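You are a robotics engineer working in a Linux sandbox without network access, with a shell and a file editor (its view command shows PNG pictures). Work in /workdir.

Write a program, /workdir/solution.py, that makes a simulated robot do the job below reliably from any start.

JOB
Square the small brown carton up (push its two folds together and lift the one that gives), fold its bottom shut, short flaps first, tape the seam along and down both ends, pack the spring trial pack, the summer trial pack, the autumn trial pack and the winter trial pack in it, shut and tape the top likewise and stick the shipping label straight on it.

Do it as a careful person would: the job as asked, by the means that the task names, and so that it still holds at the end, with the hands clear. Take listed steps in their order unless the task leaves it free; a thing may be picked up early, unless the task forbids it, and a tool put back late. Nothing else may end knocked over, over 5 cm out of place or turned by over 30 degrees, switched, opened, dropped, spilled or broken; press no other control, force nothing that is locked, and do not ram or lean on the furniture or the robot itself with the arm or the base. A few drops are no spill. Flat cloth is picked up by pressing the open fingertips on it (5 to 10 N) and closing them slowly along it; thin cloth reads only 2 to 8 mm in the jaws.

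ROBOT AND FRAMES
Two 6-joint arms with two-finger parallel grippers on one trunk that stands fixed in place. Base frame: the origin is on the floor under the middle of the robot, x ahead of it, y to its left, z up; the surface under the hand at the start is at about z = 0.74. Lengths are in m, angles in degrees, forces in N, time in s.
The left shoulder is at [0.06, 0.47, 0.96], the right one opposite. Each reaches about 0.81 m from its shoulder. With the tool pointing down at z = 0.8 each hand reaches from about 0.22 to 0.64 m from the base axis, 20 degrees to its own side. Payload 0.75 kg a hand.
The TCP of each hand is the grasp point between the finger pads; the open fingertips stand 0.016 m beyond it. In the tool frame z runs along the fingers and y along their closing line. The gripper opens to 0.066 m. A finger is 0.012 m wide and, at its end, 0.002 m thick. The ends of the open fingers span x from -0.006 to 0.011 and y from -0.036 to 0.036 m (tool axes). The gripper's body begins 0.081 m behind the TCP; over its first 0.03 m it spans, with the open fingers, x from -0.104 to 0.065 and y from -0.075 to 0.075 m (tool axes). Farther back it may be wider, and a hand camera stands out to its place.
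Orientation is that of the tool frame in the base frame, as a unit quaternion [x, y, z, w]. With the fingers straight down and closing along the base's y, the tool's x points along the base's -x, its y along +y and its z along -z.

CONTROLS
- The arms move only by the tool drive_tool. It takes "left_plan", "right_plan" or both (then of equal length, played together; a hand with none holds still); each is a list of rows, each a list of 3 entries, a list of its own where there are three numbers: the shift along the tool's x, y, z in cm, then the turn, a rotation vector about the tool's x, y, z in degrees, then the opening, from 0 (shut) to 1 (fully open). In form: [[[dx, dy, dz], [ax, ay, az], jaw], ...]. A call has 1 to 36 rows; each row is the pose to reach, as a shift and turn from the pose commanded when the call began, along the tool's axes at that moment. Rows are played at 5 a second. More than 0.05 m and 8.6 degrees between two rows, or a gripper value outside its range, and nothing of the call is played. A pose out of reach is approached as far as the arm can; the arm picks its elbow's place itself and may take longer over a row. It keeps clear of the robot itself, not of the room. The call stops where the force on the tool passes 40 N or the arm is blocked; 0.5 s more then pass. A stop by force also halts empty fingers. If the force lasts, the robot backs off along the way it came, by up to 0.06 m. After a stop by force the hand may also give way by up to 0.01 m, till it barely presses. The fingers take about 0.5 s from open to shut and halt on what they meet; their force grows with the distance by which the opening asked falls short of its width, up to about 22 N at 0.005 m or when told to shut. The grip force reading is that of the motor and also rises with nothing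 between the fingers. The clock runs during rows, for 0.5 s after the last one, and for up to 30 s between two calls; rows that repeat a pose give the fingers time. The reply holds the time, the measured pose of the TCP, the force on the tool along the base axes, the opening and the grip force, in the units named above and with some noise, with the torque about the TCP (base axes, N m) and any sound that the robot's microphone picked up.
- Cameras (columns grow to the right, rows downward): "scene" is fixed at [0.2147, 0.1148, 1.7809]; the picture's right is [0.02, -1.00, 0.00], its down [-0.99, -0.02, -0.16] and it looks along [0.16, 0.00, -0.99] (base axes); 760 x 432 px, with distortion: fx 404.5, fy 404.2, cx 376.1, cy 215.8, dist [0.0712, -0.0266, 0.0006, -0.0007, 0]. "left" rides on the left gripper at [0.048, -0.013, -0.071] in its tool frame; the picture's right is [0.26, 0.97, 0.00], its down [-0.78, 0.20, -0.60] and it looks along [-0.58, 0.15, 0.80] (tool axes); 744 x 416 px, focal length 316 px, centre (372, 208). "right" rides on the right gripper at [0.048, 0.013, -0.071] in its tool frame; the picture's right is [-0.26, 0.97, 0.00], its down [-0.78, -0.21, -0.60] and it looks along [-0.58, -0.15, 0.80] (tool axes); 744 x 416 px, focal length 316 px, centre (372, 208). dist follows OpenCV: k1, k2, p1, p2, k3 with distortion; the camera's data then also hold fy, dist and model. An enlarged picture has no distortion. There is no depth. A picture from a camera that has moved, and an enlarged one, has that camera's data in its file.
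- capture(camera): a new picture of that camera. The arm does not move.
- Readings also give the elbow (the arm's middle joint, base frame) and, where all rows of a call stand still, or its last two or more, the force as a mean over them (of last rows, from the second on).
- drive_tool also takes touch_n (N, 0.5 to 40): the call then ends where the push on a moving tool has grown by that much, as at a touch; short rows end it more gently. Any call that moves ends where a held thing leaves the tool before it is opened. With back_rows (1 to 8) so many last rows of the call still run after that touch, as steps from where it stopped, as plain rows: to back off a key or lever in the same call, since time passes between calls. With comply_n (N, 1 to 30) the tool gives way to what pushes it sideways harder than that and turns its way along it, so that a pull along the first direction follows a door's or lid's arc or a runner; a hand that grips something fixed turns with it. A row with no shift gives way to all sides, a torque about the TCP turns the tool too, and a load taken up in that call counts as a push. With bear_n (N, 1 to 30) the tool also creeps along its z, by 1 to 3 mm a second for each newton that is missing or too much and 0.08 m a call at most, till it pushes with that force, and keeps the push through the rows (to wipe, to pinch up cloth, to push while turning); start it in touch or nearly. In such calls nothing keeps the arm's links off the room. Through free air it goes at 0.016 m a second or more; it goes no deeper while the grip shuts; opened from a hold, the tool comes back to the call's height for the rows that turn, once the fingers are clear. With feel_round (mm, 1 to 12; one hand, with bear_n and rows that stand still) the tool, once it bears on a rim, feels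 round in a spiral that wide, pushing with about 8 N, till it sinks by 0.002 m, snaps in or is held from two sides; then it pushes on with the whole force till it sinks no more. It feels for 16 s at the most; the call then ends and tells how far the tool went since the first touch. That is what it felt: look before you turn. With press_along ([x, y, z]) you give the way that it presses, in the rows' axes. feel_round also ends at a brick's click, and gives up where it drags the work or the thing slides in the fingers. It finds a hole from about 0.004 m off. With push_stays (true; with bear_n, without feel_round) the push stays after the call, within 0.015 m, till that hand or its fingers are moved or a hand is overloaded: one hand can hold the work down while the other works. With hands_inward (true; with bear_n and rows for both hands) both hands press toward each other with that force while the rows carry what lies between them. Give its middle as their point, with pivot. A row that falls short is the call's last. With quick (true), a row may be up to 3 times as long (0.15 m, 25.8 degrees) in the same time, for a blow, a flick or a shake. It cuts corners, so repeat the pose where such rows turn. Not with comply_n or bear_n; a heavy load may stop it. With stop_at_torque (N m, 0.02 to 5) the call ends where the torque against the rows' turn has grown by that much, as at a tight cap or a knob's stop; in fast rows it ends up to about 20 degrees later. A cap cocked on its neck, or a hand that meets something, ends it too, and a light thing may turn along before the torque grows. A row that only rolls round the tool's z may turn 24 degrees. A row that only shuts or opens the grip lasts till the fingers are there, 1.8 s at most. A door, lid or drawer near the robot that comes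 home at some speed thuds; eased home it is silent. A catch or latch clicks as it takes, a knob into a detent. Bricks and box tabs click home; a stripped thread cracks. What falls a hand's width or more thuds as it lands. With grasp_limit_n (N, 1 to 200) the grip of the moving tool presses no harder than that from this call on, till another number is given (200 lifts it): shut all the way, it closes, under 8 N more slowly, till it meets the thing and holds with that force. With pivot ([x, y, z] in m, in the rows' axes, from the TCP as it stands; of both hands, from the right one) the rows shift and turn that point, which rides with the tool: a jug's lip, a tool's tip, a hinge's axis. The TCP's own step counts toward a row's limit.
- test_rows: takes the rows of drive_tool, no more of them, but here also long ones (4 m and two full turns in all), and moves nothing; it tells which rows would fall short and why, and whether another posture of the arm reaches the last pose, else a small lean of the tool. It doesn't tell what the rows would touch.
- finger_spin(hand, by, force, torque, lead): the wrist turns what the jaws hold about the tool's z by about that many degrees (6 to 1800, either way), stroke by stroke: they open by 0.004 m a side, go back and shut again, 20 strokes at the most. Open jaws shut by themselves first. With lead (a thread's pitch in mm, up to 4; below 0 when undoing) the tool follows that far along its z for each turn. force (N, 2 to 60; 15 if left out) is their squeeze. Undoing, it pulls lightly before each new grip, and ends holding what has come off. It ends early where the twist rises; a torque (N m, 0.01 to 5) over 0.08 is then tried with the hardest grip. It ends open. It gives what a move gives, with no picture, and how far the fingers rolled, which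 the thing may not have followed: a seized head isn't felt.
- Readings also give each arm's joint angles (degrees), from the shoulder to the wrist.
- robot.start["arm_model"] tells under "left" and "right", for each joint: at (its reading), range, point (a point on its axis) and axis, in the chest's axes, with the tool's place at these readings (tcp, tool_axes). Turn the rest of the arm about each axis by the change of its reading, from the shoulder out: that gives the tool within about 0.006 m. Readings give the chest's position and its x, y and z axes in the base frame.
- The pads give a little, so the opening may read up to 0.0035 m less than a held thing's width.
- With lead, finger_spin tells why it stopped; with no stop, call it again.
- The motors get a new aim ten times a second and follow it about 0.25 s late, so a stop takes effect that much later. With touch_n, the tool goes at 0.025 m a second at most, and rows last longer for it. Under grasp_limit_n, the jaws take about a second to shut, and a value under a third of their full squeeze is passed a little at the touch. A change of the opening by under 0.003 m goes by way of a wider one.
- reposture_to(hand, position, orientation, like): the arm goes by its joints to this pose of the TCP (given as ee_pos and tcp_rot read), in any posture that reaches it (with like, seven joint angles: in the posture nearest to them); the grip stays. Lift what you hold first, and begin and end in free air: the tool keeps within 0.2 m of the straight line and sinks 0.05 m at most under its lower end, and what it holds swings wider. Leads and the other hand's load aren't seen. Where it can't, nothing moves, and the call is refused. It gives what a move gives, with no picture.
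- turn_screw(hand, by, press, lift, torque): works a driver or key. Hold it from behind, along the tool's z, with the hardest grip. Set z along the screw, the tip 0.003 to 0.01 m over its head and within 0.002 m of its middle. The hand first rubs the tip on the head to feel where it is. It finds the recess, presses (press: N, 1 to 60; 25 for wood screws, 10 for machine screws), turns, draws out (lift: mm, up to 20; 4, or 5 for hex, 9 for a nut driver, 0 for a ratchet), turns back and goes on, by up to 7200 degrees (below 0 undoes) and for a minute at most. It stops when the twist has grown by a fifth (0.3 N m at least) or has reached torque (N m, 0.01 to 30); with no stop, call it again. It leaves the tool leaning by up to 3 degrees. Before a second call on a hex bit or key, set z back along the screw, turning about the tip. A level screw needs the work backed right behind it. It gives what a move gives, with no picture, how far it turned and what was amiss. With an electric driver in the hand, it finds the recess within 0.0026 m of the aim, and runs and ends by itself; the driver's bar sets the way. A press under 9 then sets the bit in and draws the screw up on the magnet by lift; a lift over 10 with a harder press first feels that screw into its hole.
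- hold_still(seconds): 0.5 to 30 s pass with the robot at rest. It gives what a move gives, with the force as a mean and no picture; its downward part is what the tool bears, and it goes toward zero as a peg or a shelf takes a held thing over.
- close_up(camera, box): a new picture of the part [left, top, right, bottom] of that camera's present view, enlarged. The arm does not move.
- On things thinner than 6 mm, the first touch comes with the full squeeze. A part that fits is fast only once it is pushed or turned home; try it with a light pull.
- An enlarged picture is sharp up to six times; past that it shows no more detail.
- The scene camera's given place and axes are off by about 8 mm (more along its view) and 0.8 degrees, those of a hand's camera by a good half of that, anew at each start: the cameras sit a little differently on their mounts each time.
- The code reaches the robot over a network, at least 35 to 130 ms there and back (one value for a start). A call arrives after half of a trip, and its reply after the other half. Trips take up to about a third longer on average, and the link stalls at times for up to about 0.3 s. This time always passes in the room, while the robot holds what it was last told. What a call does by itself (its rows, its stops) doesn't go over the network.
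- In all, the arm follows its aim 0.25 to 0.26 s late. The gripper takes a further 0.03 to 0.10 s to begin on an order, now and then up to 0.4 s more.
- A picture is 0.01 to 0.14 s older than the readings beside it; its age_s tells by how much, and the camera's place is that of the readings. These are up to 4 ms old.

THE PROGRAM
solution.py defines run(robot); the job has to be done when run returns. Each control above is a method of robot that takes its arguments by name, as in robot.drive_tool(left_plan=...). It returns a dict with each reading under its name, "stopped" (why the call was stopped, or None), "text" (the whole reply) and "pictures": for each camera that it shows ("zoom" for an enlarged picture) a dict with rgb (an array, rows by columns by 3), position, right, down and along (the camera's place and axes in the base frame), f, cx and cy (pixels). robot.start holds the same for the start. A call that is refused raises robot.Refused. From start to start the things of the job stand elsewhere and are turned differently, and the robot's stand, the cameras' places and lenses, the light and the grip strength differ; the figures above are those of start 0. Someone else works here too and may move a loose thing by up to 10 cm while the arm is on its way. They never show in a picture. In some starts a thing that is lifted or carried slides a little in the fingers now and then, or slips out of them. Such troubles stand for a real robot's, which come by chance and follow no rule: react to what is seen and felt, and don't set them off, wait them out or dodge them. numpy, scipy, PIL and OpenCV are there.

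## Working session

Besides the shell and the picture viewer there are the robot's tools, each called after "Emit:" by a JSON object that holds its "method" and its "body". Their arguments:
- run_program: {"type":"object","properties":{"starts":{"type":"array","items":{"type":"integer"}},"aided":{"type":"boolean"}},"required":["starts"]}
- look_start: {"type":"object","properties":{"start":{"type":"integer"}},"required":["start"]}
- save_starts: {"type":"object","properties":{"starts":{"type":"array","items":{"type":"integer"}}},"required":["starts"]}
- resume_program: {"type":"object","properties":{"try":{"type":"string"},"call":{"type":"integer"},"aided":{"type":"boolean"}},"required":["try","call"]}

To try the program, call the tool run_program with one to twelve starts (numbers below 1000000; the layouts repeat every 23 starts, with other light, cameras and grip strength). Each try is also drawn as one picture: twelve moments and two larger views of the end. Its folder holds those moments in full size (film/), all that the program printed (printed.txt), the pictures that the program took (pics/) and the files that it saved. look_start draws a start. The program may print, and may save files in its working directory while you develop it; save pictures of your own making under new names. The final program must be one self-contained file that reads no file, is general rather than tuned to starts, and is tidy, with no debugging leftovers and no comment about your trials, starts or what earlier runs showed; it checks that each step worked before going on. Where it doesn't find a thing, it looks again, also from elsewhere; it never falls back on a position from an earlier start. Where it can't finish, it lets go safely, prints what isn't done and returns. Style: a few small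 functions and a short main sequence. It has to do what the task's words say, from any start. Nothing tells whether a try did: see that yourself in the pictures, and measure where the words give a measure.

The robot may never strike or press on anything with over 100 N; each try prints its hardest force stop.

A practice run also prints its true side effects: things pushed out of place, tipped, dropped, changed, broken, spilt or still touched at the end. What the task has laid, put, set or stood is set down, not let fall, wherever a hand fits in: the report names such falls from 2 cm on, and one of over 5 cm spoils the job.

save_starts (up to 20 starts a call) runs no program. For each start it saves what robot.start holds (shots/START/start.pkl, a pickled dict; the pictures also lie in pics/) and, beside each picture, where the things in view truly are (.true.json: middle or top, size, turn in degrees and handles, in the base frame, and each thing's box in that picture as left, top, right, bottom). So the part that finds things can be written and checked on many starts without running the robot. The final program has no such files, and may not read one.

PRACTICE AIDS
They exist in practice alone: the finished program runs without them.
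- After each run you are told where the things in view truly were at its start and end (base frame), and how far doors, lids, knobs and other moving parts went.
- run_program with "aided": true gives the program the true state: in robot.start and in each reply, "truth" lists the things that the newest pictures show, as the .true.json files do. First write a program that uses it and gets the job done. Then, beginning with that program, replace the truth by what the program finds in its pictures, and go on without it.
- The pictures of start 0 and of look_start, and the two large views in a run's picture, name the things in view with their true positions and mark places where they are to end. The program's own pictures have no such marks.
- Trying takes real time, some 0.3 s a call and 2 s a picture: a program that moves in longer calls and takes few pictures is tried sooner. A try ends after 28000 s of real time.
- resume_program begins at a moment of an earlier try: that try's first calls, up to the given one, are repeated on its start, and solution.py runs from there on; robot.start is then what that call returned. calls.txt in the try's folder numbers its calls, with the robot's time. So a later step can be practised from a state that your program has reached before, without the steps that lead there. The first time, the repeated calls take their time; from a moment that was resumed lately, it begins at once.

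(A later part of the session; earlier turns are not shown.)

Emit:
{"method": "run_program", "body": {"starts": [233,234,236,239,252,230,231,238,242,243,244,246], "aided": true}}

```text
start 233: the program ran to its end; ended at 1350 s after 958 calls; force stops 0; side effects: none; picture: runs/096_start233/film.png
truly, at the start (base frame, m): small brown carton middle [0.499, -0.096, 0.742], turned -93.0 degrees; spring trial pack middle [0.444, 0.108, 0.76], turned -13.0 degrees; small brown carton inside top [0.454, -0.094, 0.818], turned -93.0 degrees; summer trial pack middle [0.333, 0.234, 0.76], turned -126.0 degrees; autumn trial pack middle [0.416, 0.394, 0.76], turned -137.0 degrees; winter trial pack middle [0.555, 0.07, 0.76], turned 83.0 degrees; shipping label middle [0.565, 0.259, 0.815], turned -80.0 degrees; small brown carton left bottom flap middle [0.415, -0.057, 0.748], turned to 0.0 degrees (shut 90.0, open 0.0); small brown carton front bottom flap middle [0.41, -0.091, 0.742], turned to 0.0 degrees (shut 90.0, open 0.0); label feeder middle [0.59, 0.264, 0.777], turned -80.0 degrees; small brown carton left wall middle [0.5, -0.061, 0.748], turned to 2.0 degrees (shut 90.0, open 0.0); small brown carton back bottom flap middle [0.402, -0.241, 0.751], turned to 0.0 degrees (shut 90.0, open 0.0); small brown carton back wall middle [0.491, -0.246, 0.751], turned to 178.0 degrees (shut 90.0, open 0.0); small brown carton left top flap middle [0.585, -0.065, 0.748], turned to 0.0 degrees (shut 90.0, open 0.0); small brown carton front top flap middle [0.587, -0.1, 0.742], turned to 0.0 degrees (shut 90.0, open 0.0); small brown carton back top flap middle [0.58, -0.25, 0.751], turned to 0.0 degrees (shut 90.0, open 0.0)
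truly, at the end (base frame, m): small brown carton middle [0.433, -0.088, 0.792], turned -47.0 degrees; shipping label middle [0.399, -0.125, 0.845], turned -136.0 degrees; red tape gun middle [0.459, -0.485, 0.769], turned 33.0 degrees; small brown carton back wall middle [0.321, -0.194, 0.792], turned to 90.7 degrees (shut 90.0, open 0.0); small brown carton back top flap middle [0.349, -0.168, 0.843], turned to 89.9 degrees (shut 90.0, open 0.0); small brown carton right top flap middle [0.427, -0.195, 0.839], turned to 90.0 degrees (shut 90.0, open 0.0); label feeder middle [0.59, 0.264, 0.777], turned -80.0 degrees
truly, parts that move: small brown carton left bottom flap turns from 90 (shut) to 0 (open) degrees: 0 at the start, -8.3 to 104.5 on the way, 89.7 at the end; small brown carton front bottom flap turns from 90 (shut) to 0 (open) degrees: 0 at the start, 0 to 90.3 on the way, 90 at the end; small brown carton left wall turns from 90 (shut) to 0 (open) degrees: 2 at the start, 2 to 135 on the way, 89.3 at the end; small brown carton back bottom flap turns from 90 (shut) to 0 (open) degrees: 0 at the start, 0 to 90.3 on the way, 90 at the end; small brown carton back wall turns from 90 (shut) to 0 (open) degrees: 178 at the start, 45 to 178 on the way, 90.7 at the end; small brown carton left top flap turns from 90 (shut) to 0 (open) degrees: 0 at the start, 0 to 98.1 on the way, 90 at the end; small brown carton front top flap turns from 90 (shut) to 0 (open) degrees: 0 at the start, -44.2 to 90.3 on the way, 90.3 at the end; small brown carton back top flap turns from 90 (shut) to 0 (open) degrees: 0 at the start, -3.2 to 90.3 on the way, 89.9 at the end
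set aside: the spring pack is not between the fingers
tape seam: the tape does not cover the seam
tape seam: the tape gun has slipped out of the fingers
The label lies 0.8 degrees off the carton's length.

start 234: the program ran to its end; ended at 557 s after 305 calls; force stops 0; side effects: none; picture: runs/096_start234/film.png
truly, at the start (base frame, m): small brown carton middle [0.45, -0.101, 0.742], turned -91.0 degrees; spring trial pack middle [0.393, 0.392, 0.76], turned 35.0 degrees; small brown carton inside top [0.406, -0.1, 0.818], turned -91.0 degrees; summer trial pack middle [0.362, 0.263, 0.76], turned -177.0 degrees; autumn trial pack middle [0.472, 0.203, 0.76], turned 2.0 degrees; winter trial pack middle [0.36, 0.132, 0.76], turned -140.0 degrees; shipping label middle [0.604, 0.239, 0.815], turned -70.0 degrees; small brown carton left bottom flap middle [0.366, -0.064, 0.748], turned to 0.0 degrees (shut 90.0, open 0.0); small brown carton front bottom flap middle [0.361, -0.099, 0.742], turned to 0.0 degrees (shut 90.0, open 0.0); small brown carton left wall middle [0.451, -0.066, 0.748], turned to 2.0 degrees (shut 90.0, open 0.0); small brown carton back bottom flap middle [0.359, -0.249, 0.751], turned to 0.0 degrees (shut 90.0, open 0.0); small brown carton left top flap middle [0.536, -0.067, 0.748], turned to 0.0 degrees (shut 90.0, open 0.0); label feeder middle [0.629, 0.248, 0.777], turned -70.0 degrees; small brown carton front top flap middle [0.539, -0.102, 0.742], turned to 0.0 degrees (shut 90.0, open 0.0); small brown carton back wall middle [0.448, -0.251, 0.751], turned to 178.0 degrees (shut 90.0, open 0.0); small brown carton back top flap middle [0.537, -0.252, 0.751], turned to 0.0 degrees (shut 90.0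, open 0.0)
truly, at the end (base frame, m): small brown carton middle [0.284, -0.189, 0.866], turned -50.0 degrees; spring trial pack middle [0.393, 0.392, 0.76], turned 35.0 degrees; small brown carton inside top [0.343, -0.139, 0.911], turned -50.0 degrees; summer trial pack middle [0.362, 0.263, 0.76], turned -177.0 degrees; autumn trial pack middle [0.537, 0.417, 0.76], turned 90.0 degrees; winter trial pack middle [0.453, 0.277, 0.76], turned -90.0 degrees; shipping label middle [0.604, 0.239, 0.815], turned -70.0 degrees; small brown carton front bottom flap middle [0.307, -0.169, 0.94], turned to 52.9 degrees (shut 90.0, open 0.0); small brown carton right bottom flap middle [0.394, -0.197, 0.914], turned to 88.8 degrees (shut 90.0, open 0.0); small brown carton right wall middle [0.417, -0.227, 0.866], turned to 87.4 degrees (shut 90.0, open 0.0); small brown carton back bottom flap middle [0.382, -0.114, 0.94], turned to 52.7 degrees (shut 90.0, open 0.0); small brown carton front top flap middle [0.285, -0.188, 0.778], turned to 1.4 degrees (shut 90.0, open 0.0); small brown carton right top flap middle [0.417, -0.227, 0.782], turned to -0.0 degrees (shut 90.0, open 0.0); red tape gun middle [0.492, -0.437, 0.769], turned -13.0 degrees; small brown carton left bottom flap middle [0.296, -0.086, 0.914], turned to 88.8 degrees (shut 90.0, open 0.0); small brown carton back wall middle [0.406, -0.094, 0.866], turned to 92.6 degrees (shut 90.0, open 0.0)
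truly, parts that move: small brown carton left bottom flap turns from 90 (shut) to 0 (open) degrees: 0 at the start, -7.4 to 105.5 on the way, 88.8 at the end; small brown carton front bottom flap turns from 90 (shut) to 0 (open) degrees: 0 at the start, -0.8 to 90.3 on the way, 52.9 at the end; small brown carton left wall turns from 90 (shut) to 0 (open) degrees: 2 at the start, 2 to 135 on the way, 87.4 at the end; small brown carton back bottom flap turns from 90 (shut) to 0 (open) degrees: 0 at the start, -1.3 to 90.3 on the way, 52.7 at the end; small brown carton left top flap turns from 90 (shut) to 0 (open) degrees: 0 at the start, 0 to 6.5 on the way, 1.4 at the end; small brown carton front top flap turns from 90 (shut) to 0 (open) degrees: 0 at the start, -2 to 1.8 on the way, 1.4 at the end; small brown carton back wall turns from 90 (shut) to 0 (open) degrees: 178 at the start, 45 to 178 on the way, 92.6 at the end; small brown carton back top flap turns from 90 (shut) to 0 (open) degrees: 0 at the start, -4 to 0.6 on the way, 0.6 at the end
set aside: the autumn pack is not between the fingers
tape seam: the long flaps are not pressed flat
tape seam: the long flaps are not pressed flat
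tape seam: the long flaps are not pressed flat

start 236: the program ran to its end; ended at 1139 s after 763 calls; force stops 0; side effects: none; picture: runs/096_start236/film.png
truly, at the start (base frame, m): small brown carton middle [0.386, -0.087, 0.742], turned -74.0 degrees; spring trial pack middle [0.427, 0.173, 0.76], turned -177.0 degrees; small brown carton inside top [0.343, -0.099, 0.818], turned -74.0 degrees; summer trial pack middle [0.408, 0.336, 0.76], turned 13.0 degrees; autumn trial pack middle [0.638, 0.081, 0.76], turned 27.0 degrees; winter trial pack middle [0.313, 0.117, 0.76], turned -51.0 degrees; shipping label middle [0.603, 0.214, 0.815], turned -80.0 degrees; small brown carton left wall middle [0.376, -0.053, 0.748], turned to 2.0 degrees (shut 90.0, open 0.0); small brown carton left bottom flap middle [0.294, -0.077, 0.748], turned to 0.0 degrees (shut 90.0, open 0.0); small brown carton front bottom flap middle [0.301, -0.112, 0.742], turned to 0.0 degrees (shut 90.0, open 0.0); small brown carton left top flap middle [0.457, -0.029, 0.748], turned to 0.0 degrees (shut 90.0, open 0.0); small brown carton front top flap middle [0.471, -0.062, 0.742], turned to 0.0 degrees (shut 90.0, open 0.0); small brown carton back wall middle [0.428, -0.23, 0.751], turned to 178.0 degrees (shut 90.0, open 0.0); small brown carton back bottom flap middle [0.343, -0.255, 0.751], turned to 0.0 degrees (shut 90.0, open 0.0); small brown carton back top flap middle [0.513, -0.205, 0.751], turned to 0.0 degrees (shut 90.0, open 0.0); label feeder middle [0.628, 0.219, 0.777], turned -80.0 degrees
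truly, at the end (base frame, m): small brown carton middle [0.433, -0.082, 0.792], turned -47.0 degrees; shipping label middle [0.396, -0.12, 0.845], turned -138.0 degrees; small brown carton back top flap middle [0.35, -0.162, 0.843], turned to 89.9 degrees (shut 90.0, open 0.0); red tape gun middle [0.456, -0.413, 0.769], turned 23.0 degrees; small brown carton back wall middle [0.322, -0.188, 0.792], turned to 90.9 degrees (shut 90.0, open 0.0); small brown carton right top flap middle [0.427, -0.189, 0.839], turned to 90.0 degrees (shut 90.0, open 0.0); small brown carton right wall middle [0.454, -0.217, 0.792], turned to 89.1 degrees (shut 90.0, open 0.0); small brown carton front top flap middle [0.405, -0.108, 0.843], turned to 90.3 degrees (shut 90.0, open 0.0); small brown carton left top flap middle [0.328, -0.081, 0.839], turned to 90.0 degrees (shut 90.0, open 0.0); small brown carton left wall middle [0.301, -0.053, 0.792], turned to 89.1 degrees (shut 90.0, open 0.0)
truly, parts that move: small brown carton left wall turns from 90 (shut) to 0 (open) degrees: 2 at the start, 2 to 135 on the way, 89.1 at the end; small brown carton left bottom flap turns from 90 (shut) to 0 (open) degrees: 0 at the start, -8.5 to 106.6 on the way, 89.7 at the end; small brown carton front bottom flap turns from 90 (shut) to 0 (open) degrees: 0 at the start, 0 to 90.3 on the way, 90 at the end; small brown carton left top flap turns from 90 (shut) to 0 (open) degrees: 0 at the start, 0 to 98.1 on the way, 90 at the end; small brown carton front top flap turns from 90 (shut) to 0 (open) degrees: 0 at the start, -52.3 to 90.3 on the way, 90.3 at the end; small brown carton back wall turns from 90 (shut) to 0 (open) degrees: 178 at the start, 45 to 178 on the way, 90.9 at the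 end; small brown carton back bottom flap turns from 90 (shut) to 0 (open) degrees: 0 at the start, 0 to 90.3 on the way, 90 at the end; small brown carton back top flap turns from 90 (shut) to 0 (open) degrees: 0 at the start, -4.6 to 90.3 on the way, 89.9 at the end
set aside: the spring pack has slipped out of the fingers
set aside: the autumn pack is out of reach
The label lies 1.9 degrees off the carton's length.

start 239: the program ran to its end; ended at 852 s after 611 calls; force stops 0; side effects: none; picture: runs/096_start239/film.png
truly, at the start (base frame, m): spring trial pack middle [0.322, 0.327, 0.76], turned 33.0 degrees; small brown carton inside top [0.291, -0.086, 0.818], turned -77.0 degrees; summer trial pack middle [0.318, 0.205, 0.76], turned 76.0 degrees; autumn trial pack middle [0.445, 0.356, 0.76], turned 1.0 degrees; winter trial pack middle [0.443, 0.155, 0.76], turned -104.0 degrees; shipping label middle [0.588, 0.224, 0.815], turned -79.0 degrees; small brown carton left wall middle [0.327, -0.042, 0.748], turned to 2.0 degrees (shut 90.0, open 0.0); small brown carton left bottom flap middle [0.244, -0.061, 0.748], turned to 0.0 degrees (shut 90.0, open 0.0); small brown carton front bottom flap middle [0.248, -0.096, 0.742], turned to 0.0 degrees (shut 90.0, open 0.0); small brown carton left top flap middle [0.409, -0.022, 0.748], turned to 0.0 degrees (shut 90.0, open 0.0); small brown carton front top flap middle [0.421, -0.055, 0.742], turned to 0.0 degrees (shut 90.0, open 0.0); small brown carton back wall middle [0.37, -0.221, 0.751], turned to 178.0 degrees (shut 90.0, open 0.0); small brown carton back bottom flap middle [0.283, -0.242, 0.751], turned to 0.0 degrees (shut 90.0, open 0.0); small brown carton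 back top flap middle [0.456, -0.201, 0.751], turned to 0.0 degrees (shut 90.0, open 0.0); small brown carton right wall middle [0.378, -0.256, 0.744], turned to 2.0 degrees (shut 90.0, open 0.0); small brown carton right bottom flap middle [0.295, -0.275, 0.744], turned to -0.0 degrees (shut 90.0, open 0.0)
truly, at the end (base frame, m): small brown carton middle [0.325, -0.194, 0.866], turned -43.0 degrees; spring trial pack middle [0.322, 0.327, 0.76], turned 33.0 degrees; small brown carton inside top [0.377, -0.138, 0.911], turned -43.0 degrees; summer trial pack middle [0.556, 0.417, 0.76], turned 89.0 degrees; autumn trial pack middle [0.445, 0.356, 0.76], turned 1.0 degrees; winter trial pack middle [0.355, 0.419, 0.76], turned -90.0 degrees; shipping label middle [0.588, 0.224, 0.815], turned -79.0 degrees
truly, parts that move: small brown carton left wall turns from 90 (shut) to 0 (open) degrees: 2 at the start, 2 to 135 on the way, 89.4 at the end; small brown carton left bottom flap turns from 90 (shut) to 0 (open) degrees: 0 at the start, -7.2 to 104.6 on the way, 89.9 at the end; small brown carton front bottom flap turns from 90 (shut) to 0 (open) degrees: 0 at the start, -1.5 to 90.3 on the way, 90.2 at the end; small brown carton left top flap turns from 90 (shut) to 0 (open) degrees: 0 at the start, 0 to 1.8 on the way, 0.8 at the end; small brown carton front top flap turns from 90 (shut) to 0 (open) degrees: 0 at the start, -3.5 to 4.2 on the way, 0.1 at the end; small brown carton back wall turns from 90 (shut) to 0 (open) degrees: 178 at the start, 45 to 178 on the way, 90.6 at the end; small brown carton back bottom flap turns from 90 (shut) to 0 (open) degrees: 0 at the start, -1.5 to 90.3 on the way, 90.2 at the end; small brown carton back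 top flap turns from 90 (shut) to 0 (open) degrees: 0 at the start, -2.8 to 0 on the way, -2.8 at the end
tape seam: a pose is out of reach
tape seam: a pose is out of reach
tape seam: the tape does not stick

start 252: the program ran to its end; ended at 859 s after 551 calls; force stops 3, the hardest at 45 N; side effects: none; picture: runs/096_start252/film.png
truly, at the start (base frame, m): small brown carton middle [0.493, -0.029, 0.742], turned -99.0 degrees; spring trial pack middle [0.377, 0.303, 0.76], turned 144.0 degrees; small brown carton inside top [0.449, -0.022, 0.818], turned -99.0 degrees; summer trial pack middle [0.446, 0.153, 0.76], turned -72.0 degrees; autumn trial pack middle [0.476, 0.305, 0.76], turned 175.0 degrees; winter trial pack middle [0.621, 0.15, 0.76], turned -7.0 degrees; shipping label middle [0.575, 0.302, 0.815], turned -111.0 degrees; small brown carton front bottom flap middle [0.405, -0.014, 0.742], turned to 0.0 degrees (shut 90.0, open 0.0); small brown carton left bottom flap middle [0.415, 0.02, 0.748], turned to 0.0 degrees (shut 90.0, open 0.0); small brown carton back bottom flap middle [0.381, -0.162, 0.751], turned to 0.0 degrees (shut 90.0, open 0.0); label feeder middle [0.6, 0.293, 0.777], turned -111.0 degrees; small brown carton left wall middle [0.499, 0.006, 0.748], turned to 2.0 degrees (shut 90.0, open 0.0); small brown carton back wall middle [0.468, -0.177, 0.751], turned to 178.0 degrees (shut 90.0, open 0.0); small brown carton left top flap middle [0.582, -0.008, 0.748], turned to 0.0 degrees (shut 90.0, open 0.0); small brown carton front top flap middle [0.581, -0.044, 0.742], turned to 0.0 degrees (shut 90.0, open 0.0); small brown carton back top flap middle [0.556, -0.192, 0.751], turned to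 0.0 degrees (shut 90.0, open 0.0)
truly, at the end (base frame, m): small brown carton middle [0.433, 0.035, 0.792], turned -88.0 degrees; spring trial pack middle [0.36, -0.029, 0.767], turned -178.0 degrees; small brown carton inside top [0.356, 0.032, 0.748], turned -88.0 degrees; summer trial pack middle [0.365, 0.084, 0.767], turned -178.0 degrees; autumn trial pack middle [0.476, 0.305, 0.76], turned 175.0 degrees; winter trial pack middle [0.341, 0.424, 0.76], turned 178.0 degrees; shipping label middle [0.576, 0.302, 0.815], turned -111.0 degrees; small brown carton left top flap middle [0.352, 0.144, 0.877], turned to 0.6 degrees (shut 90.0, open 0.0); small brown carton left wall middle [0.352, 0.144, 0.792], turned to 90.1 degrees (shut 90.0, open 0.0); small brown carton right top flap middle [0.361, -0.079, 0.877], turned to 0.7 degrees (shut 90.0, open 0.0); red tape gun middle [0.548, -0.498, 0.769], turned 15.0 degrees; small brown carton back top flap middle [0.279, 0.03, 0.881], turned to -1.4 degrees (shut 90.0, open 0.0); small brown carton right wall middle [0.361, -0.079, 0.792], turned to 90.1 degrees (shut 90.0, open 0.0); small brown carton left bottom flap middle [0.353, 0.106, 0.745], turned to 89.7 degrees (shut 90.0, open 0.0)
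truly, parts that move: small brown carton front bottom flap turns from 90 (shut) to 0 (open) degrees: 0 at the start, -1.5 to 90.3 on the way, 90.1 at the end; small brown carton left bottom flap turns from 90 (shut) to 0 (open) degrees: 0 at the start, -8.7 to 105.2 on the way, 89.7 at the end; small brown carton back bottom flap turns from 90 (shut) to 0 (open) degrees: 0 at the start, -1.5 to 90.3 on the way, 90 at the end; small brown carton left wall turns from 90 (shut) to 0 (open) degrees: 2 at the start, 2 to 135 on the way, 90.1 at the end; small brown carton back wall turns from 90 (shut) to 0 (open) degrees: 178 at the start, 45 to 178 on the way, 89.9 at the end; small brown carton left top flap turns from 90 (shut) to 0 (open) degrees: 0 at the start, 0 to 2.7 on the way, 0.6 at the end; small brown carton front top flap turns from 90 (shut) to 0 (open) degrees: 0 at the start, -43.6 to 1.7 on the way, -19.5 at the end; small brown carton back top flap turns from 90 (shut) to 0 (open) degrees: 0 at the start, -2.9 to 0.7 on the way, -1.4 at the end
pack: the summer pack is not between the fingers
pack: stopped in row 1 (left hand): the force on the tool passed its limit at 42 N (the readings are from after the stop); the commanded pose is now the measured one
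pack: stopped in row 1 (left hand): the force on the tool passed its limit at 40 N (the readings are from after the stop); the commanded pose is now the measured one
pack: a finger has come down on the autumn pack

start 230: the program ran to its end; ended at 1109 s after 769 calls; force stops 0; side effects: none; picture: runs/096_start230/film.png
truly, at the start (base frame, m): spring trial pack middle [0.416, 0.207, 0.76], turned 101.0 degrees; small brown carton inside top [0.38, -0.063, 0.818], turned -72.0 degrees; summer trial pack middle [0.287, 0.164, 0.76], turned -169.0 degrees; autumn trial pack middle [0.307, 0.321, 0.76], turned 146.0 degrees; winter trial pack middle [0.529, 0.353, 0.76], turned -103.0 degrees; shipping label middle [0.596, 0.232, 0.815], turned -95.0 degrees; small brown carton left bottom flap middle [0.33, -0.042, 0.748], turned to 0.0 degrees (shut 90.0, open 0.0); small brown carton front bottom flap middle [0.338, -0.077, 0.742], turned to 0.0 degrees (shut 90.0, open 0.0); small brown carton left wall middle [0.411, -0.015, 0.748], turned to 2.0 degrees (shut 90.0, open 0.0); small brown carton left top flap middle [0.491, 0.011, 0.748], turned to 0.0 degrees (shut 90.0, open 0.0); small brown carton front top flap middle [0.506, -0.021, 0.742], turned to 0.0 degrees (shut 90.0, open 0.0); small brown carton back bottom flap middle [0.385, -0.219, 0.751], turned to 0.0 degrees (shut 90.0, open 0.0); small brown carton back wall middle [0.469, -0.191, 0.751], turned to 178.0 degrees (shut 90.0, open 0.0); small brown carton back top flap middle [0.553, -0.163, 0.751], turned to 0.0 degrees (shut 90.0, open 0.0); label feeder middle [0.622, 0.229, 0.777], turned -95.0 degrees; leaflet middle [0.765, -0.087, 0.873], turned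 -95.0 degrees
truly, at the end (base frame, m): small brown carton middle [0.432, -0.083, 0.792], turned -45.0 degrees; shipping label middle [0.397, -0.113, 0.846], turned -133.0 degrees; small brown carton back top flap middle [0.351, -0.165, 0.844], turned to 88.5 degrees (shut 90.0, open 0.0); small brown carton back wall middle [0.324, -0.192, 0.793], turned to 90.0 degrees (shut 90.0, open 0.0); small brown carton right top flap middle [0.431, -0.189, 0.839], turned to 89.6 degrees (shut 90.0, open 0.0); red tape gun middle [0.487, -0.409, 0.769], turned 23.0 degrees; small brown carton right wall middle [0.458, -0.216, 0.792], turned to 90.0 degrees (shut 90.0, open 0.0); small brown carton front top flap middle [0.406, -0.11, 0.844], turned to 89.3 degrees (shut 90.0, open 0.0); small brown carton left top flap middle [0.326, -0.086, 0.84], turned to 89.5 degrees (shut 90.0, open 0.0); small brown carton back bottom flap middle [0.351, -0.165, 0.742], turned to 89.9 degrees (shut 90.0, open 0.0); small brown carton left wall middle [0.299, -0.059, 0.793], turned to 90.0 degrees (shut 90.0, open 0.0)
truly, parts that move: small brown carton left bottom flap turns from 90 (shut) to 0 (open) degrees: 0 at the start, -10 to 104.5 on the way, 89.5 at the end; small brown carton front bottom flap turns from 90 (shut) to 0 (open) degrees: 0 at the start, -1.4 to 90.3 on the way, 89.9 at the end; small brown carton left wall turns from 90 (shut) to 0 (open) degrees: 2 at the start, 2 to 135 on the way, 90 at the end; small brown carton left top flap turns from 90 (shut) to 0 (open) degrees: 0 at the start, 0 to 89.6 on the way, 89.5 at the end; small brown carton front top flap turns from 90 (shut) to 0 (open) degrees: 0 at the start, -42.3 to 89.9 on the way, 89.3 at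 the end; small brown carton back bottom flap turns from 90 (shut) to 0 (open) degrees: 0 at the start, -1.5 to 90.3 on the way, 89.9 at the end; small brown carton back wall turns from 90 (shut) to 0 (open) degrees: 178 at the start, 45 to 178 on the way, 90 at the end; small brown carton back top flap turns from 90 (shut) to 0 (open) degrees: 0 at the start, -3.2 to 89.9 on the way, 88.5 at the end
set aside: the summer pack has slipped out of the fingers
pack: the winter pack has slipped out of the fingers
The label lies 0.8 degrees off the carton's length.

start 231: the program ran to its end; ended at 1170 s after 764 calls; force stops 0; side effects: none; picture: runs/096_start231/film.png
truly, at the start (base frame, m): small brown carton middle [0.471, -0.083, 0.742], turned -66.0 degrees; spring trial pack middle [0.389, 0.313, 0.76], turned -138.0 degrees; small brown carton inside top [0.43, -0.101, 0.818], turned -66.0 degrees; summer trial pack middle [0.411, 0.158, 0.76], turned 133.0 degrees; autumn trial pack middle [0.486, 0.291, 0.76], turned -173.0 degrees; winter trial pack middle [0.525, 0.174, 0.76], turned -89.0 degrees; shipping label middle [0.652, 0.165, 0.815], turned -118.0 degrees; small brown carton left bottom flap middle [0.379, -0.085, 0.748], turned to 0.0 degrees (shut 90.0, open 0.0); small brown carton front bottom flap middle [0.389, -0.119, 0.742], turned to 0.0 degrees (shut 90.0, open 0.0); small brown carton left wall middle [0.456, -0.051, 0.748], turned to 2.0 degrees (shut 90.0, open 0.0); small brown carton left top flap middle [0.534, -0.017, 0.748], turned to 0.0 degrees (shut 90.0, open 0.0); small brown carton front top flap middle [0.552, -0.047, 0.742], turned to 0.0 degrees (shut 90.0, open 0.0); label feeder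 middle [0.675, 0.153, 0.777], turned -118.0 degrees; small brown carton back bottom flap middle [0.449, -0.256, 0.751], turned to 0.0 degrees (shut 90.0, open 0.0); small brown carton back wall middle [0.531, -0.22, 0.751], turned to 178.0 degrees (shut 90.0, open 0.0); small brown carton back top flap middle [0.612, -0.184, 0.751], turned to 0.0 degrees (shut 90.0, open 0.0)
truly, at the end (base frame, m): small brown carton middle [0.456, -0.087, 0.792], turned -45.0 degrees; shipping label middle [0.652, 0.165, 0.815], turned -118.0 degrees; small brown carton back wall middle [0.347, -0.195, 0.792], turned to 89.9 degrees (shut 90.0, open 0.0); small brown carton back top flap middle [0.374, -0.168, 0.843], turned to 89.9 degrees (shut 90.0, open 0.0); autumn lawn feed pack middle [0.02, 0.805, 1.054], turned 90.0 degrees; small brown carton right top flap middle [0.453, -0.193, 0.839], turned to 90.0 degrees (shut 90.0, open 0.0)
truly, parts that move: small brown carton left bottom flap turns from 90 (shut) to 0 (open) degrees: 0 at the start, -8.6 to 104.5 on the way, 89.7 at the end; small brown carton front bottom flap turns from 90 (shut) to 0 (open) degrees: 0 at the start, 0 to 90.3 on the way, 90 at the end; small brown carton left wall turns from 90 (shut) to 0 (open) degrees: 2 at the start, 2 to 135 on the way, 90.1 at the end; small brown carton left top flap turns from 90 (shut) to 0 (open) degrees: 0 at the start, 0 to 98 on the way, 90 at the end; small brown carton front top flap turns from 90 (shut) to 0 (open) degrees: 0 at the start, -42.4 to 90.3 on the way, 90.3 at the end; small brown carton back bottom flap turns from 90 (shut) to 0 (open) degrees: 0 at the start, 0 to 90.3 on the way, 90 at the end; small brown carton back wall turns from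 90 (shut) to 0 (open) degrees: 178 at the start, 45 to 178 on the way, 89.9 at the end; small brown carton back top flap turns from 90 (shut) to 0 (open) degrees: 0 at the start, -2.1 to 90.3 on the way, 89.9 at the end
set aside: the summer pack has slipped out of the fingers
stick label: a pose is out of reach
stick label: a pose is out of reach
stick label: a pose is out of reach

start 238: the program ran to its end; ended at 531 s after 298 calls; force stops 1, the hardest at 44 N; side effects: none; picture: runs/096_start238/film.png
truly, at the start (base frame, m): small brown carton middle [0.406, -0.104, 0.742], turned -81.0 degrees; spring trial pack middle [0.454, 0.326, 0.76], turned 140.0 degrees; small brown carton inside top [0.362, -0.111, 0.818], turned -81.0 degrees; summer trial pack middle [0.339, 0.374, 0.76], turned -25.0 degrees; autumn trial pack middle [0.433, 0.16, 0.76], turned 52.0 degrees; winter trial pack middle [0.583, 0.166, 0.76], turned 120.0 degrees; shipping label middle [0.575, 0.329, 0.815], turned -117.0 degrees; small brown carton left wall middle [0.4, -0.069, 0.748], turned to 2.0 degrees (shut 90.0, open 0.0); small brown carton left bottom flap middle [0.316, -0.083, 0.748], turned to 0.0 degrees (shut 90.0, open 0.0); small brown carton front bottom flap middle [0.318, -0.118, 0.742], turned to 0.0 degrees (shut 90.0, open 0.0); small brown carton left top flap middle [0.484, -0.055, 0.748], turned to 0.0 degrees (shut 90.0, open 0.0); small brown carton front top flap middle [0.493, -0.089, 0.742], turned to 0.0 degrees (shut 90.0, open 0.0); label feeder middle [0.599, 0.317, 0.777], turned -117.0 degrees; small brown carton back wall middle [0.43, -0.252, 0.751], turned to 178.0 degrees (shut 90.0, open 0.0); small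 brown carton back bottom flap middle [0.342, -0.266, 0.751], turned to 0.0 degrees (shut 90.0, open 0.0); small brown carton back top flap middle [0.518, -0.237, 0.751], turned to 0.0 degrees (shut 90.0, open 0.0)
truly, at the end (base frame, m): small brown carton middle [0.255, -0.17, 0.866], turned -59.0 degrees; spring trial pack middle [0.454, 0.326, 0.76], turned 140.0 degrees; small brown carton inside top [0.32, -0.13, 0.911], turned -59.0 degrees; summer trial pack middle [0.339, 0.374, 0.76], turned -25.0 degrees; autumn trial pack middle [0.324, 0.258, 0.76], turned 89.0 degrees; winter trial pack middle [0.502, 0.239, 0.76], turned 60.0 degrees; shipping label middle [0.576, 0.329, 0.815], turned -117.0 degrees; small brown carton right bottom flap middle [0.361, -0.195, 0.914], turned to 88.6 degrees (shut 90.0, open 0.0); small brown carton right wall middle [0.38, -0.229, 0.866], turned to 87.9 degrees (shut 90.0, open 0.0); small brown carton front bottom flap middle [0.281, -0.154, 0.94], turned to 52.8 degrees (shut 90.0, open 0.0); small brown carton right top flap middle [0.379, -0.229, 0.782], turned to 0.0 degrees (shut 90.0, open 0.0); small brown carton back bottom flap middle [0.363, -0.111, 0.94], turned to 52.6 degrees (shut 90.0, open 0.0); small brown carton front top flap middle [0.255, -0.17, 0.778], turned to 1.4 degrees (shut 90.0, open 0.0); small brown carton left bottom flap middle [0.283, -0.07, 0.914], turned to 88.6 degrees (shut 90.0, open 0.0); small brown carton back wall middle [0.389, -0.095, 0.866], turned to 92.1 degrees (shut 90.0, open 0.0); small brown carton left wall middle [0.264, -0.037, 0.866], turned to 87.9 degrees (shut 90.0, open 0.0)
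truly, parts that move: small brown carton left wall turns from 90 (shut) to 0 (open) degrees: 2 at the start, 2 to 135 on the way, 87.9 at the end; small brown carton left bottom flap turns from 90 (shut) to 0 (open) degrees: 0 at the start, -6.4 to 104.8 on the way, 88.6 at the end; small brown carton front bottom flap turns from 90 (shut) to 0 (open) degrees: 0 at the start, 0 to 90.3 on the way, 52.8 at the end; small brown carton left top flap turns from 90 (shut) to 0 (open) degrees: 0 at the start, 0 to 4.8 on the way, 1.1 at the end; small brown carton front top flap turns from 90 (shut) to 0 (open) degrees: 0 at the start, -2 to 6.3 on the way, 1.4 at the end; small brown carton back wall turns from 90 (shut) to 0 (open) degrees: 178 at the start, 45 to 178 on the way, 92.1 at the end; small brown carton back bottom flap turns from 90 (shut) to 0 (open) degrees: 0 at the start, 0 to 90.3 on the way, 52.6 at the end; small brown carton back top flap turns from 90 (shut) to 0 (open) degrees: 0 at the start, -4 to 0 on the way, -4 at the end
tape seam: stopped in row 2 (right hand): the force on the tool passed its limit at 44 N (the readings are from after the stop); the commanded pose is now the measured one
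tape seam: the long flaps are not pressed flat
tape seam: the long flaps are not pressed flat

start 242: the program ran to its end; ended at 245 s after 123 calls; force stops 0; side effects: none; picture: runs/096_start242/film.png
truly, at the start (base frame, m): small brown carton middle [0.369, -0.063, 0.742], turned -82.0 degrees; spring trial pack middle [0.336, 0.341, 0.76], turned 54.0 degrees; small brown carton inside top [0.325, -0.068, 0.818], turned -82.0 degrees; summer trial pack middle [0.368, 0.179, 0.76], turned 5.0 degrees; autumn trial pack middle [0.467, 0.372, 0.76], turned 123.0 degrees; winter trial pack middle [0.468, 0.219, 0.76], turned -4.0 degrees; shipping label middle [0.566, 0.208, 0.815], turned -107.0 degrees; small brown carton left bottom flap middle [0.281, -0.039, 0.748], turned to 0.0 degrees (shut 90.0, open 0.0); small brown carton left wall middle [0.365, -0.028, 0.748], turned to 2.0 degrees (shut 90.0, open 0.0); small brown carton front bottom flap middle [0.281, -0.074, 0.742], turned to 0.0 degrees (shut 90.0, open 0.0); small brown carton left top flap middle [0.449, -0.016, 0.748], turned to 0.0 degrees (shut 90.0, open 0.0); small brown carton front top flap middle [0.458, -0.051, 0.742], turned to 0.0 degrees (shut 90.0, open 0.0); small brown carton back bottom flap middle [0.301, -0.223, 0.751], turned to 0.0 degrees (shut 90.0, open 0.0); small brown carton back wall middle [0.39, -0.211, 0.751], turned to 178.0 degrees (shut 90.0, open 0.0); small brown carton back top flap middle [0.478, -0.199, 0.751], turned to 0.0 degrees (shut 90.0, open 0.0); label feeder middle [0.591, 0.2, 0.777], turned -107.0 degrees
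truly, at the end (base frame, m): small brown carton middle [0.369, -0.063, 0.742], turned -82.0 degrees; spring trial pack middle [0.336, 0.341, 0.76], turned 54.0 degrees; small brown carton inside top [0.325, -0.068, 0.818], turned -82.0 degrees; summer trial pack middle [0.585, 0.403, 0.76], turned 31.0 degrees; autumn trial pack middle [0.467, 0.372, 0.76], turned 123.0 degrees; winter trial pack middle [0.468, 0.219, 0.76], turned -4.0 degrees; shipping label middle [0.566, 0.208, 0.815], turned -107.0 degrees; small brown carton right bottom flap middle [0.31, -0.257, 0.744], turned to -0.0 degrees (shut 90.0, open 0.0); small brown carton back bottom flap middle [0.301, -0.223, 0.751], turned to 0.0 degrees (shut 90.0, open 0.0); small brown carton right wall middle [0.394, -0.246, 0.744], turned to 2.0 degrees (shut 90.0, open 0.0); small brown carton back wall middle [0.39, -0.211, 0.751], turned to 178.0 degrees (shut 90.0, open 0.0); small brown carton back top flap middle [0.478, -0.199, 0.751], turned to 0.0 degrees (shut 90.0, open 0.0); red tape gun middle [0.6, -0.457, 0.769], turned -9.0 degrees
truly, parts that move: small brown carton left bottom flap turns from 90 (shut) to 0 (open) degrees: 0 at the start, 0 to 0 on the way, 0 at the end; small brown carton left wall turns from 90 (shut) to 0 (open) degrees: 2 at the start, 2 to 2 on the way, 2 at the end; small brown carton front bottom flap turns from 90 (shut) to 0 (open) degrees: 0 at the start, 0 to 0 on the way, 0 at the end; small brown carton left top flap turns from 90 (shut) to 0 (open) degrees: 0 at the start, 0 to 0 on the way, 0 at the end; small brown carton front top flap turns from 90 (shut) to 0 (open) degrees: 0 at the start, 0 to 0 on the way, 0 at the end; small brown carton back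 bottom flap turns from 90 (shut) to 0 (open) degrees: 0 at the start, 0 to 0 on the way, 0 at the end; small brown carton back wall turns from 90 (shut) to 0 (open) degrees: 178 at the start, 178 to 178 on the way, 178 at the end; small brown carton back top flap turns from 90 (shut) to 0 (open) degrees: 0 at the start, 0 to 0 on the way, 0 at the end
set aside: a finger has come down on the winter pack
set aside: a finger has come down on the winter pack
set aside: a finger has come down on the winter pack

start 243: the program ran to its end; ended at 625 s after 370 calls; force stops 0; side effects: none; picture: runs/096_start243/film.png
truly, at the start (base frame, m): spring trial pack middle [0.492, 0.397, 0.76], turned -111.0 degrees; small brown carton inside top [0.477, -0.011, 0.818], turned 170.0 degrees; summer trial pack middle [0.332, 0.201, 0.76], turned -103.0 degrees; autumn trial pack middle [0.311, 0.329, 0.76], turned 144.0 degrees; winter trial pack middle [0.474, 0.22, 0.76], turned -144.0 degrees; shipping label middle [0.613, 0.222, 0.815], turned -72.0 degrees; small brown carton back wall middle [0.321, -0.028, 0.751], turned to 178.0 degrees (shut 90.0, open 0.0); small brown carton back bottom flap middle [0.337, 0.059, 0.751], turned to 0.0 degrees (shut 90.0, open 0.0); small brown carton back top flap middle [0.306, -0.116, 0.751], turned to 0.0 degrees (shut 90.0, open 0.0); small brown carton front bottom flap middle [0.484, 0.033, 0.742], turned to 0.0 degrees (shut 90.0, open 0.0); small brown carton left wall middle [0.504, -0.061, 0.748], turned to 2.0 degrees (shut 90.0, open 0.0); small brown carton front top flap middle [0.454, -0.142, 0.742], turned to 0.0 degrees (shut 90.0, open 0.0); small brown carton left bottom flap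 middle [0.518, 0.023, 0.748], turned to 0.0 degrees (shut 90.0, open 0.0); small brown carton left top flap middle [0.489, -0.144, 0.748], turned to 0.0 degrees (shut 90.0, open 0.0); label feeder middle [0.637, 0.23, 0.777], turned -72.0 degrees
truly, at the end (base frame, m): small brown carton middle [0.277, -0.172, 0.866], turned -50.0 degrees; spring trial pack middle [0.492, 0.397, 0.76], turned -111.0 degrees; small brown carton inside top [0.336, -0.122, 0.911], turned -50.0 degrees; summer trial pack middle [0.37, 0.436, 0.76], turned -90.0 degrees; autumn trial pack middle [0.311, 0.329, 0.76], turned 144.0 degrees; winter trial pack middle [0.414, 0.273, 0.76], turned -121.0 degrees; shipping label middle [0.613, 0.222, 0.815], turned -72.0 degrees; small brown carton front bottom flap middle [0.301, -0.152, 0.94], turned to 52.9 degrees (shut 90.0, open 0.0); small brown carton right bottom flap middle [0.387, -0.18, 0.914], turned to 88.7 degrees (shut 90.0, open 0.0); small brown carton right wall middle [0.41, -0.21, 0.866], turned to 87.5 degrees (shut 90.0, open 0.0); red tape gun middle [0.482, -0.491, 0.769], turned 12.0 degrees; small brown carton back bottom flap middle [0.376, -0.097, 0.94], turned to 52.5 degrees (shut 90.0, open 0.0); small brown carton right top flap middle [0.41, -0.211, 0.782], turned to 0.0 degrees (shut 90.0, open 0.0); small brown carton front top flap middle [0.278, -0.171, 0.778], turned to 1.3 degrees (shut 90.0, open 0.0); small brown carton left bottom flap middle [0.29, -0.069, 0.914], turned to 88.7 degrees (shut 90.0, open 0.0); small brown carton back wall middle [0.399, -0.078, 0.866], turned to 92.5 degrees (shut 90.0, open 0.0)
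truly, parts that move: small brown carton back wall turns from 90 (shut) to 0 (open) degrees: 178 at the start, 45 to 178 on the way, 92.5 at the end; small brown carton back bottom flap turns from 90 (shut) to 0 (open) degrees: 0 at the start, 0 to 90.3 on the way, 52.5 at the end; small brown carton back top flap turns from 90 (shut) to 0 (open) degrees: 0 at the start, -4.2 to 0.7 on the way, -4.2 at the end; small brown carton front bottom flap turns from 90 (shut) to 0 (open) degrees: 0 at the start, 0 to 90.3 on the way, 52.9 at the end; small brown carton left wall turns from 90 (shut) to 0 (open) degrees: 2 at the start, 2 to 135 on the way, 87.5 at the end; small brown carton front top flap turns from 90 (shut) to 0 (open) degrees: 0 at the start, -6.2 to 6.5 on the way, 1.3 at the end; small brown carton left bottom flap turns from 90 (shut) to 0 (open) degrees: 0 at the start, -5.3 to 104.8 on the way, 88.7 at the end; small brown carton left top flap turns from 90 (shut) to 0 (open) degrees: 0 at the start, 0 to 6.8 on the way, 0.9 at the end
square up: stopped in row 1 (left hand): the arm was blocked (hand on something outside); the commanded pose is now the measured one
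tape seam: the tape gun does not stay where it was seen
tape seam: the long flaps are not pressed flat
tape seam: the long flaps are not pressed flat

start 244: the program ran to its end; ended at 569 s after 308 calls; force stops 1, the hardest at 47 N; side effects: none; picture: runs/096_start244/film.png
truly, at the start (base frame, m): small brown carton middle [0.462, -0.097, 0.742], turned -69.0 degrees; spring trial pack middle [0.413, 0.293, 0.76], turned -151.0 degrees; small brown carton inside top [0.42, -0.113, 0.818], turned -69.0 degrees; summer trial pack middle [0.403, 0.133, 0.76], turned -70.0 degrees; autumn trial pack middle [0.547, 0.334, 0.76], turned -167.0 degrees; winter trial pack middle [0.548, 0.189, 0.76], turned -131.0 degrees; shipping label middle [0.674, 0.184, 0.815], turned -108.0 degrees; small brown carton left bottom flap middle [0.37, -0.094, 0.748], turned to 0.0 degrees (shut 90.0, open 0.0); small brown carton front bottom flap middle [0.379, -0.129, 0.742], turned to 0.0 degrees (shut 90.0, open 0.0); small brown carton left wall middle [0.449, -0.064, 0.748], turned to 2.0 degrees (shut 90.0, open 0.0); small brown carton left top flap middle [0.528, -0.033, 0.748], turned to 0.0 degrees (shut 90.0, open 0.0); small brown carton front top flap middle [0.545, -0.065, 0.742], turned to 0.0 degrees (shut 90.0, open 0.0); small brown carton back bottom flap middle [0.433, -0.268, 0.751], turned to 0.0 degrees (shut 90.0, open 0.0); small brown carton back wall middle [0.516, -0.236, 0.751], turned to 178.0 degrees (shut 90.0, open 0.0); label feeder middle [0.699, 0.176, 0.777], turned -108.0 degrees; small brown carton back top flap middle [0.599, -0.204, 0.751], turned to 0.0 degrees (shut 90.0, open 0.0)
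truly, at the end (base frame, m): small brown carton middle [0.342, -0.201, 0.866], turned -36.0 degrees; spring trial pack middle [0.413, 0.293, 0.76], turned -151.0 degrees; small brown carton inside top [0.387, -0.139, 0.911], turned -36.0 degrees; summer trial pack middle [0.434, 0.414, 0.76], turned -91.0 degrees; autumn trial pack middle [0.547, 0.334, 0.76], turned -167.0 degrees; winter trial pack middle [0.535, 0.232, 0.76], turned -91.0 degrees; shipping label middle [0.674, 0.184, 0.815], turned -108.0 degrees; small brown carton front bottom flap middle [0.36, -0.176, 0.94], turned to 52.4 degrees (shut 90.0, open 0.0); small brown carton right bottom flap middle [0.448, -0.182, 0.915], turned to 87.7 degrees (shut 90.0, open 0.0); small brown carton front top flap middle [0.342, -0.2, 0.778], turned to 1.4 degrees (shut 90.0, open 0.0); small brown carton right wall middle [0.478, -0.205, 0.866], turned to 89.1 degrees (shut 90.0, open 0.0); small brown carton left bottom flap middle [0.328, -0.096, 0.915], turned to 87.8 degrees (shut 90.0, open 0.0); small brown carton back bottom flap middle [0.416, -0.102, 0.941], turned to 51.5 degrees (shut 90.0, open 0.0); red tape gun middle [0.528, -0.477, 0.769], turned -10.0 degrees; small brown carton left wall middle [0.297, -0.073, 0.866], turned to 89.1 degrees (shut 90.0, open 0.0); small brown carton right top flap middle [0.478, -0.205, 0.782], turned to 0.1 degrees (shut 90.0, open 0.0)
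truly, parts that move: small brown carton left bottom flap turns from 90 (shut) to 0 (open) degrees: 0 at the start, -8.9 to 105 on the way, 87.8 at the end; small brown carton front bottom flap turns from 90 (shut) to 0 (open) degrees: 0 at the start, -1.5 to 90.3 on the way, 52.4 at the end; small brown carton left wall turns from 90 (shut) to 0 (open) degrees: 2 at the start, 2 to 135 on the way, 89.1 at the end; small brown carton left top flap turns from 90 (shut) to 0 (open) degrees: 0 at the start, -0.4 to 5.4 on the way, 0.8 at the end; small brown carton front top flap turns from 90 (shut) to 0 (open) degrees: 0 at the start, -1.1 to 3.5 on the way, 1.4 at the end; small brown carton back bottom flap turns from 90 (shut) to 0 (open) degrees: 0 at the start, -0.8 to 90.3 on the way, 51.5 at the end; small brown carton back wall turns from 90 (shut) to 0 (open) degrees: 178 at the start, 45 to 178 on the way, 90.9 at the end; small brown carton back top flap turns from 90 (shut) to 0 (open) degrees: 0 at the start, -3.4 to 0.6 on the way, -0.2 at the end
tape seam: stopped in row 1 (right hand): the force on the tool passed its limit at 47 N (the readings are from after the stop); the commanded pose is now the measured one
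tape seam: the long flaps are not pressed flat
tape seam: the long flaps are not pressed flat

start 246: the program ran to its end; ended at 847 s after 531 calls; force stops 0; side effects: none; picture: runs/096_start246/film.png
truly, at the start (base frame, m): spring trial pack middle [0.299, 0.165, 0.76], turned -164.0 degrees; small brown carton inside top [0.317, -0.099, 0.818], turned -94.0 degrees; summer trial pack middle [0.489, 0.309, 0.76], turned -56.0 degrees; autumn trial pack middle [0.506, 0.165, 0.76], turned 118.0 degrees; winter trial pack middle [0.321, 0.291, 0.76], turned 90.0 degrees; shipping label middle [0.615, 0.195, 0.815], turned -99.0 degrees; small brown carton left bottom flap middle [0.279, -0.062, 0.748], turned to 0.0 degrees (shut 90.0, open 0.0); small brown carton front bottom flap middle [0.273, -0.097, 0.742], turned to 0.0 degrees (shut 90.0, open 0.0); small brown carton left wall middle [0.364, -0.067, 0.748], turned to 2.0 degrees (shut 90.0, open 0.0); small brown carton left top flap middle [0.449, -0.073, 0.748], turned to 0.0 degrees (shut 90.0, open 0.0); small brown carton front top flap middle [0.45, -0.108, 0.742], turned to 0.0 degrees (shut 90.0, open 0.0); small brown carton back bottom flap middle [0.263, -0.246, 0.751], turned to 0.0 degrees (shut 90.0, open 0.0); small brown carton back wall middle [0.352, -0.252, 0.751], turned to 178.0 degrees (shut 90.0, open 0.0); label feeder middle [0.641, 0.191, 0.777], turned -99.0 degrees; small brown carton right bottom flap middle [0.265, -0.281, 0.744], turned to -0.0 degrees (shut 90.0, open 0.0); small brown carton right wall middle [0.349, -0.287, 0.744], turned to 2.0 degrees (shut 90.0, open 0.0)
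truly, at the end (base frame, m): small brown carton middle [0.411, 0.035, 0.792], turned -90.0 degrees; summer trial pack middle [0.343, 0.09, 0.767], turned 178.0 degrees; autumn trial pack middle [0.346, 0.395, 0.766], turned 117.0 degrees; winter trial pack middle [0.32, 0.289, 0.76], turned 91.0 degrees; shipping label middle [0.615, 0.195, 0.815], turned -99.0 degrees; small brown carton left top flap middle [0.333, 0.143, 0.877], turned to 0.9 degrees (shut 90.0, open 0.0); red tape gun middle [0.447, -0.513, 0.769], turned 10.0 degrees; small brown carton left wall middle [0.333, 0.144, 0.793], turned to 88.1 degrees (shut 90.0, open 0.0); small brown carton back top flap middle [0.257, 0.029, 0.881], turned to -1.4 degrees (shut 90.0, open 0.0); small brown carton left bottom flap middle [0.335, 0.105, 0.746], turned to 89.7 degrees (shut 90.0, open 0.0)
truly, parts that move: small brown carton left bottom flap turns from 90 (shut) to 0 (open) degrees: 0 at the start, -10.6 to 104.7 on the way, 89.7 at the end; small brown carton front bottom flap turns from 90 (shut) to 0 (open) degrees: 0 at the start, -1.5 to 90.3 on the way, 89.9 at the end; small brown carton left wall turns from 90 (shut) to 0 (open) degrees: 2 at the start, 2 to 135 on the way, 88.1 at the end; small brown carton left top flap turns from 90 (shut) to 0 (open) degrees: 0 at the start, 0 to 2.8 on the way, 0.9 at the end; small brown carton front top flap turns from 90 (shut) to 0 (open) degrees: 0 at the start, -46.4 to 4.1 on the way, -21.1 at the end; small brown carton back bottom flap turns from 90 (shut) to 0 (open) degrees: 0 at the start, -1.4 to 90.3 on the way, 89.9 at the end; small brown carton back wall turns from 90 (shut) to 0 (open) degrees: 178 at the start, 45 to 178 on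 the way, 91.9 at the end; small brown carton right bottom flap turns from 90 (shut) to 0 (open) degrees: -0 at the start, -5.3 to 93.9 on the way, 89.7 at the end
pack: the autumn pack has slipped out of the fingers
pack: the autumn pack is not between the fingers
pack: the autumn pack is not between the fingers
```

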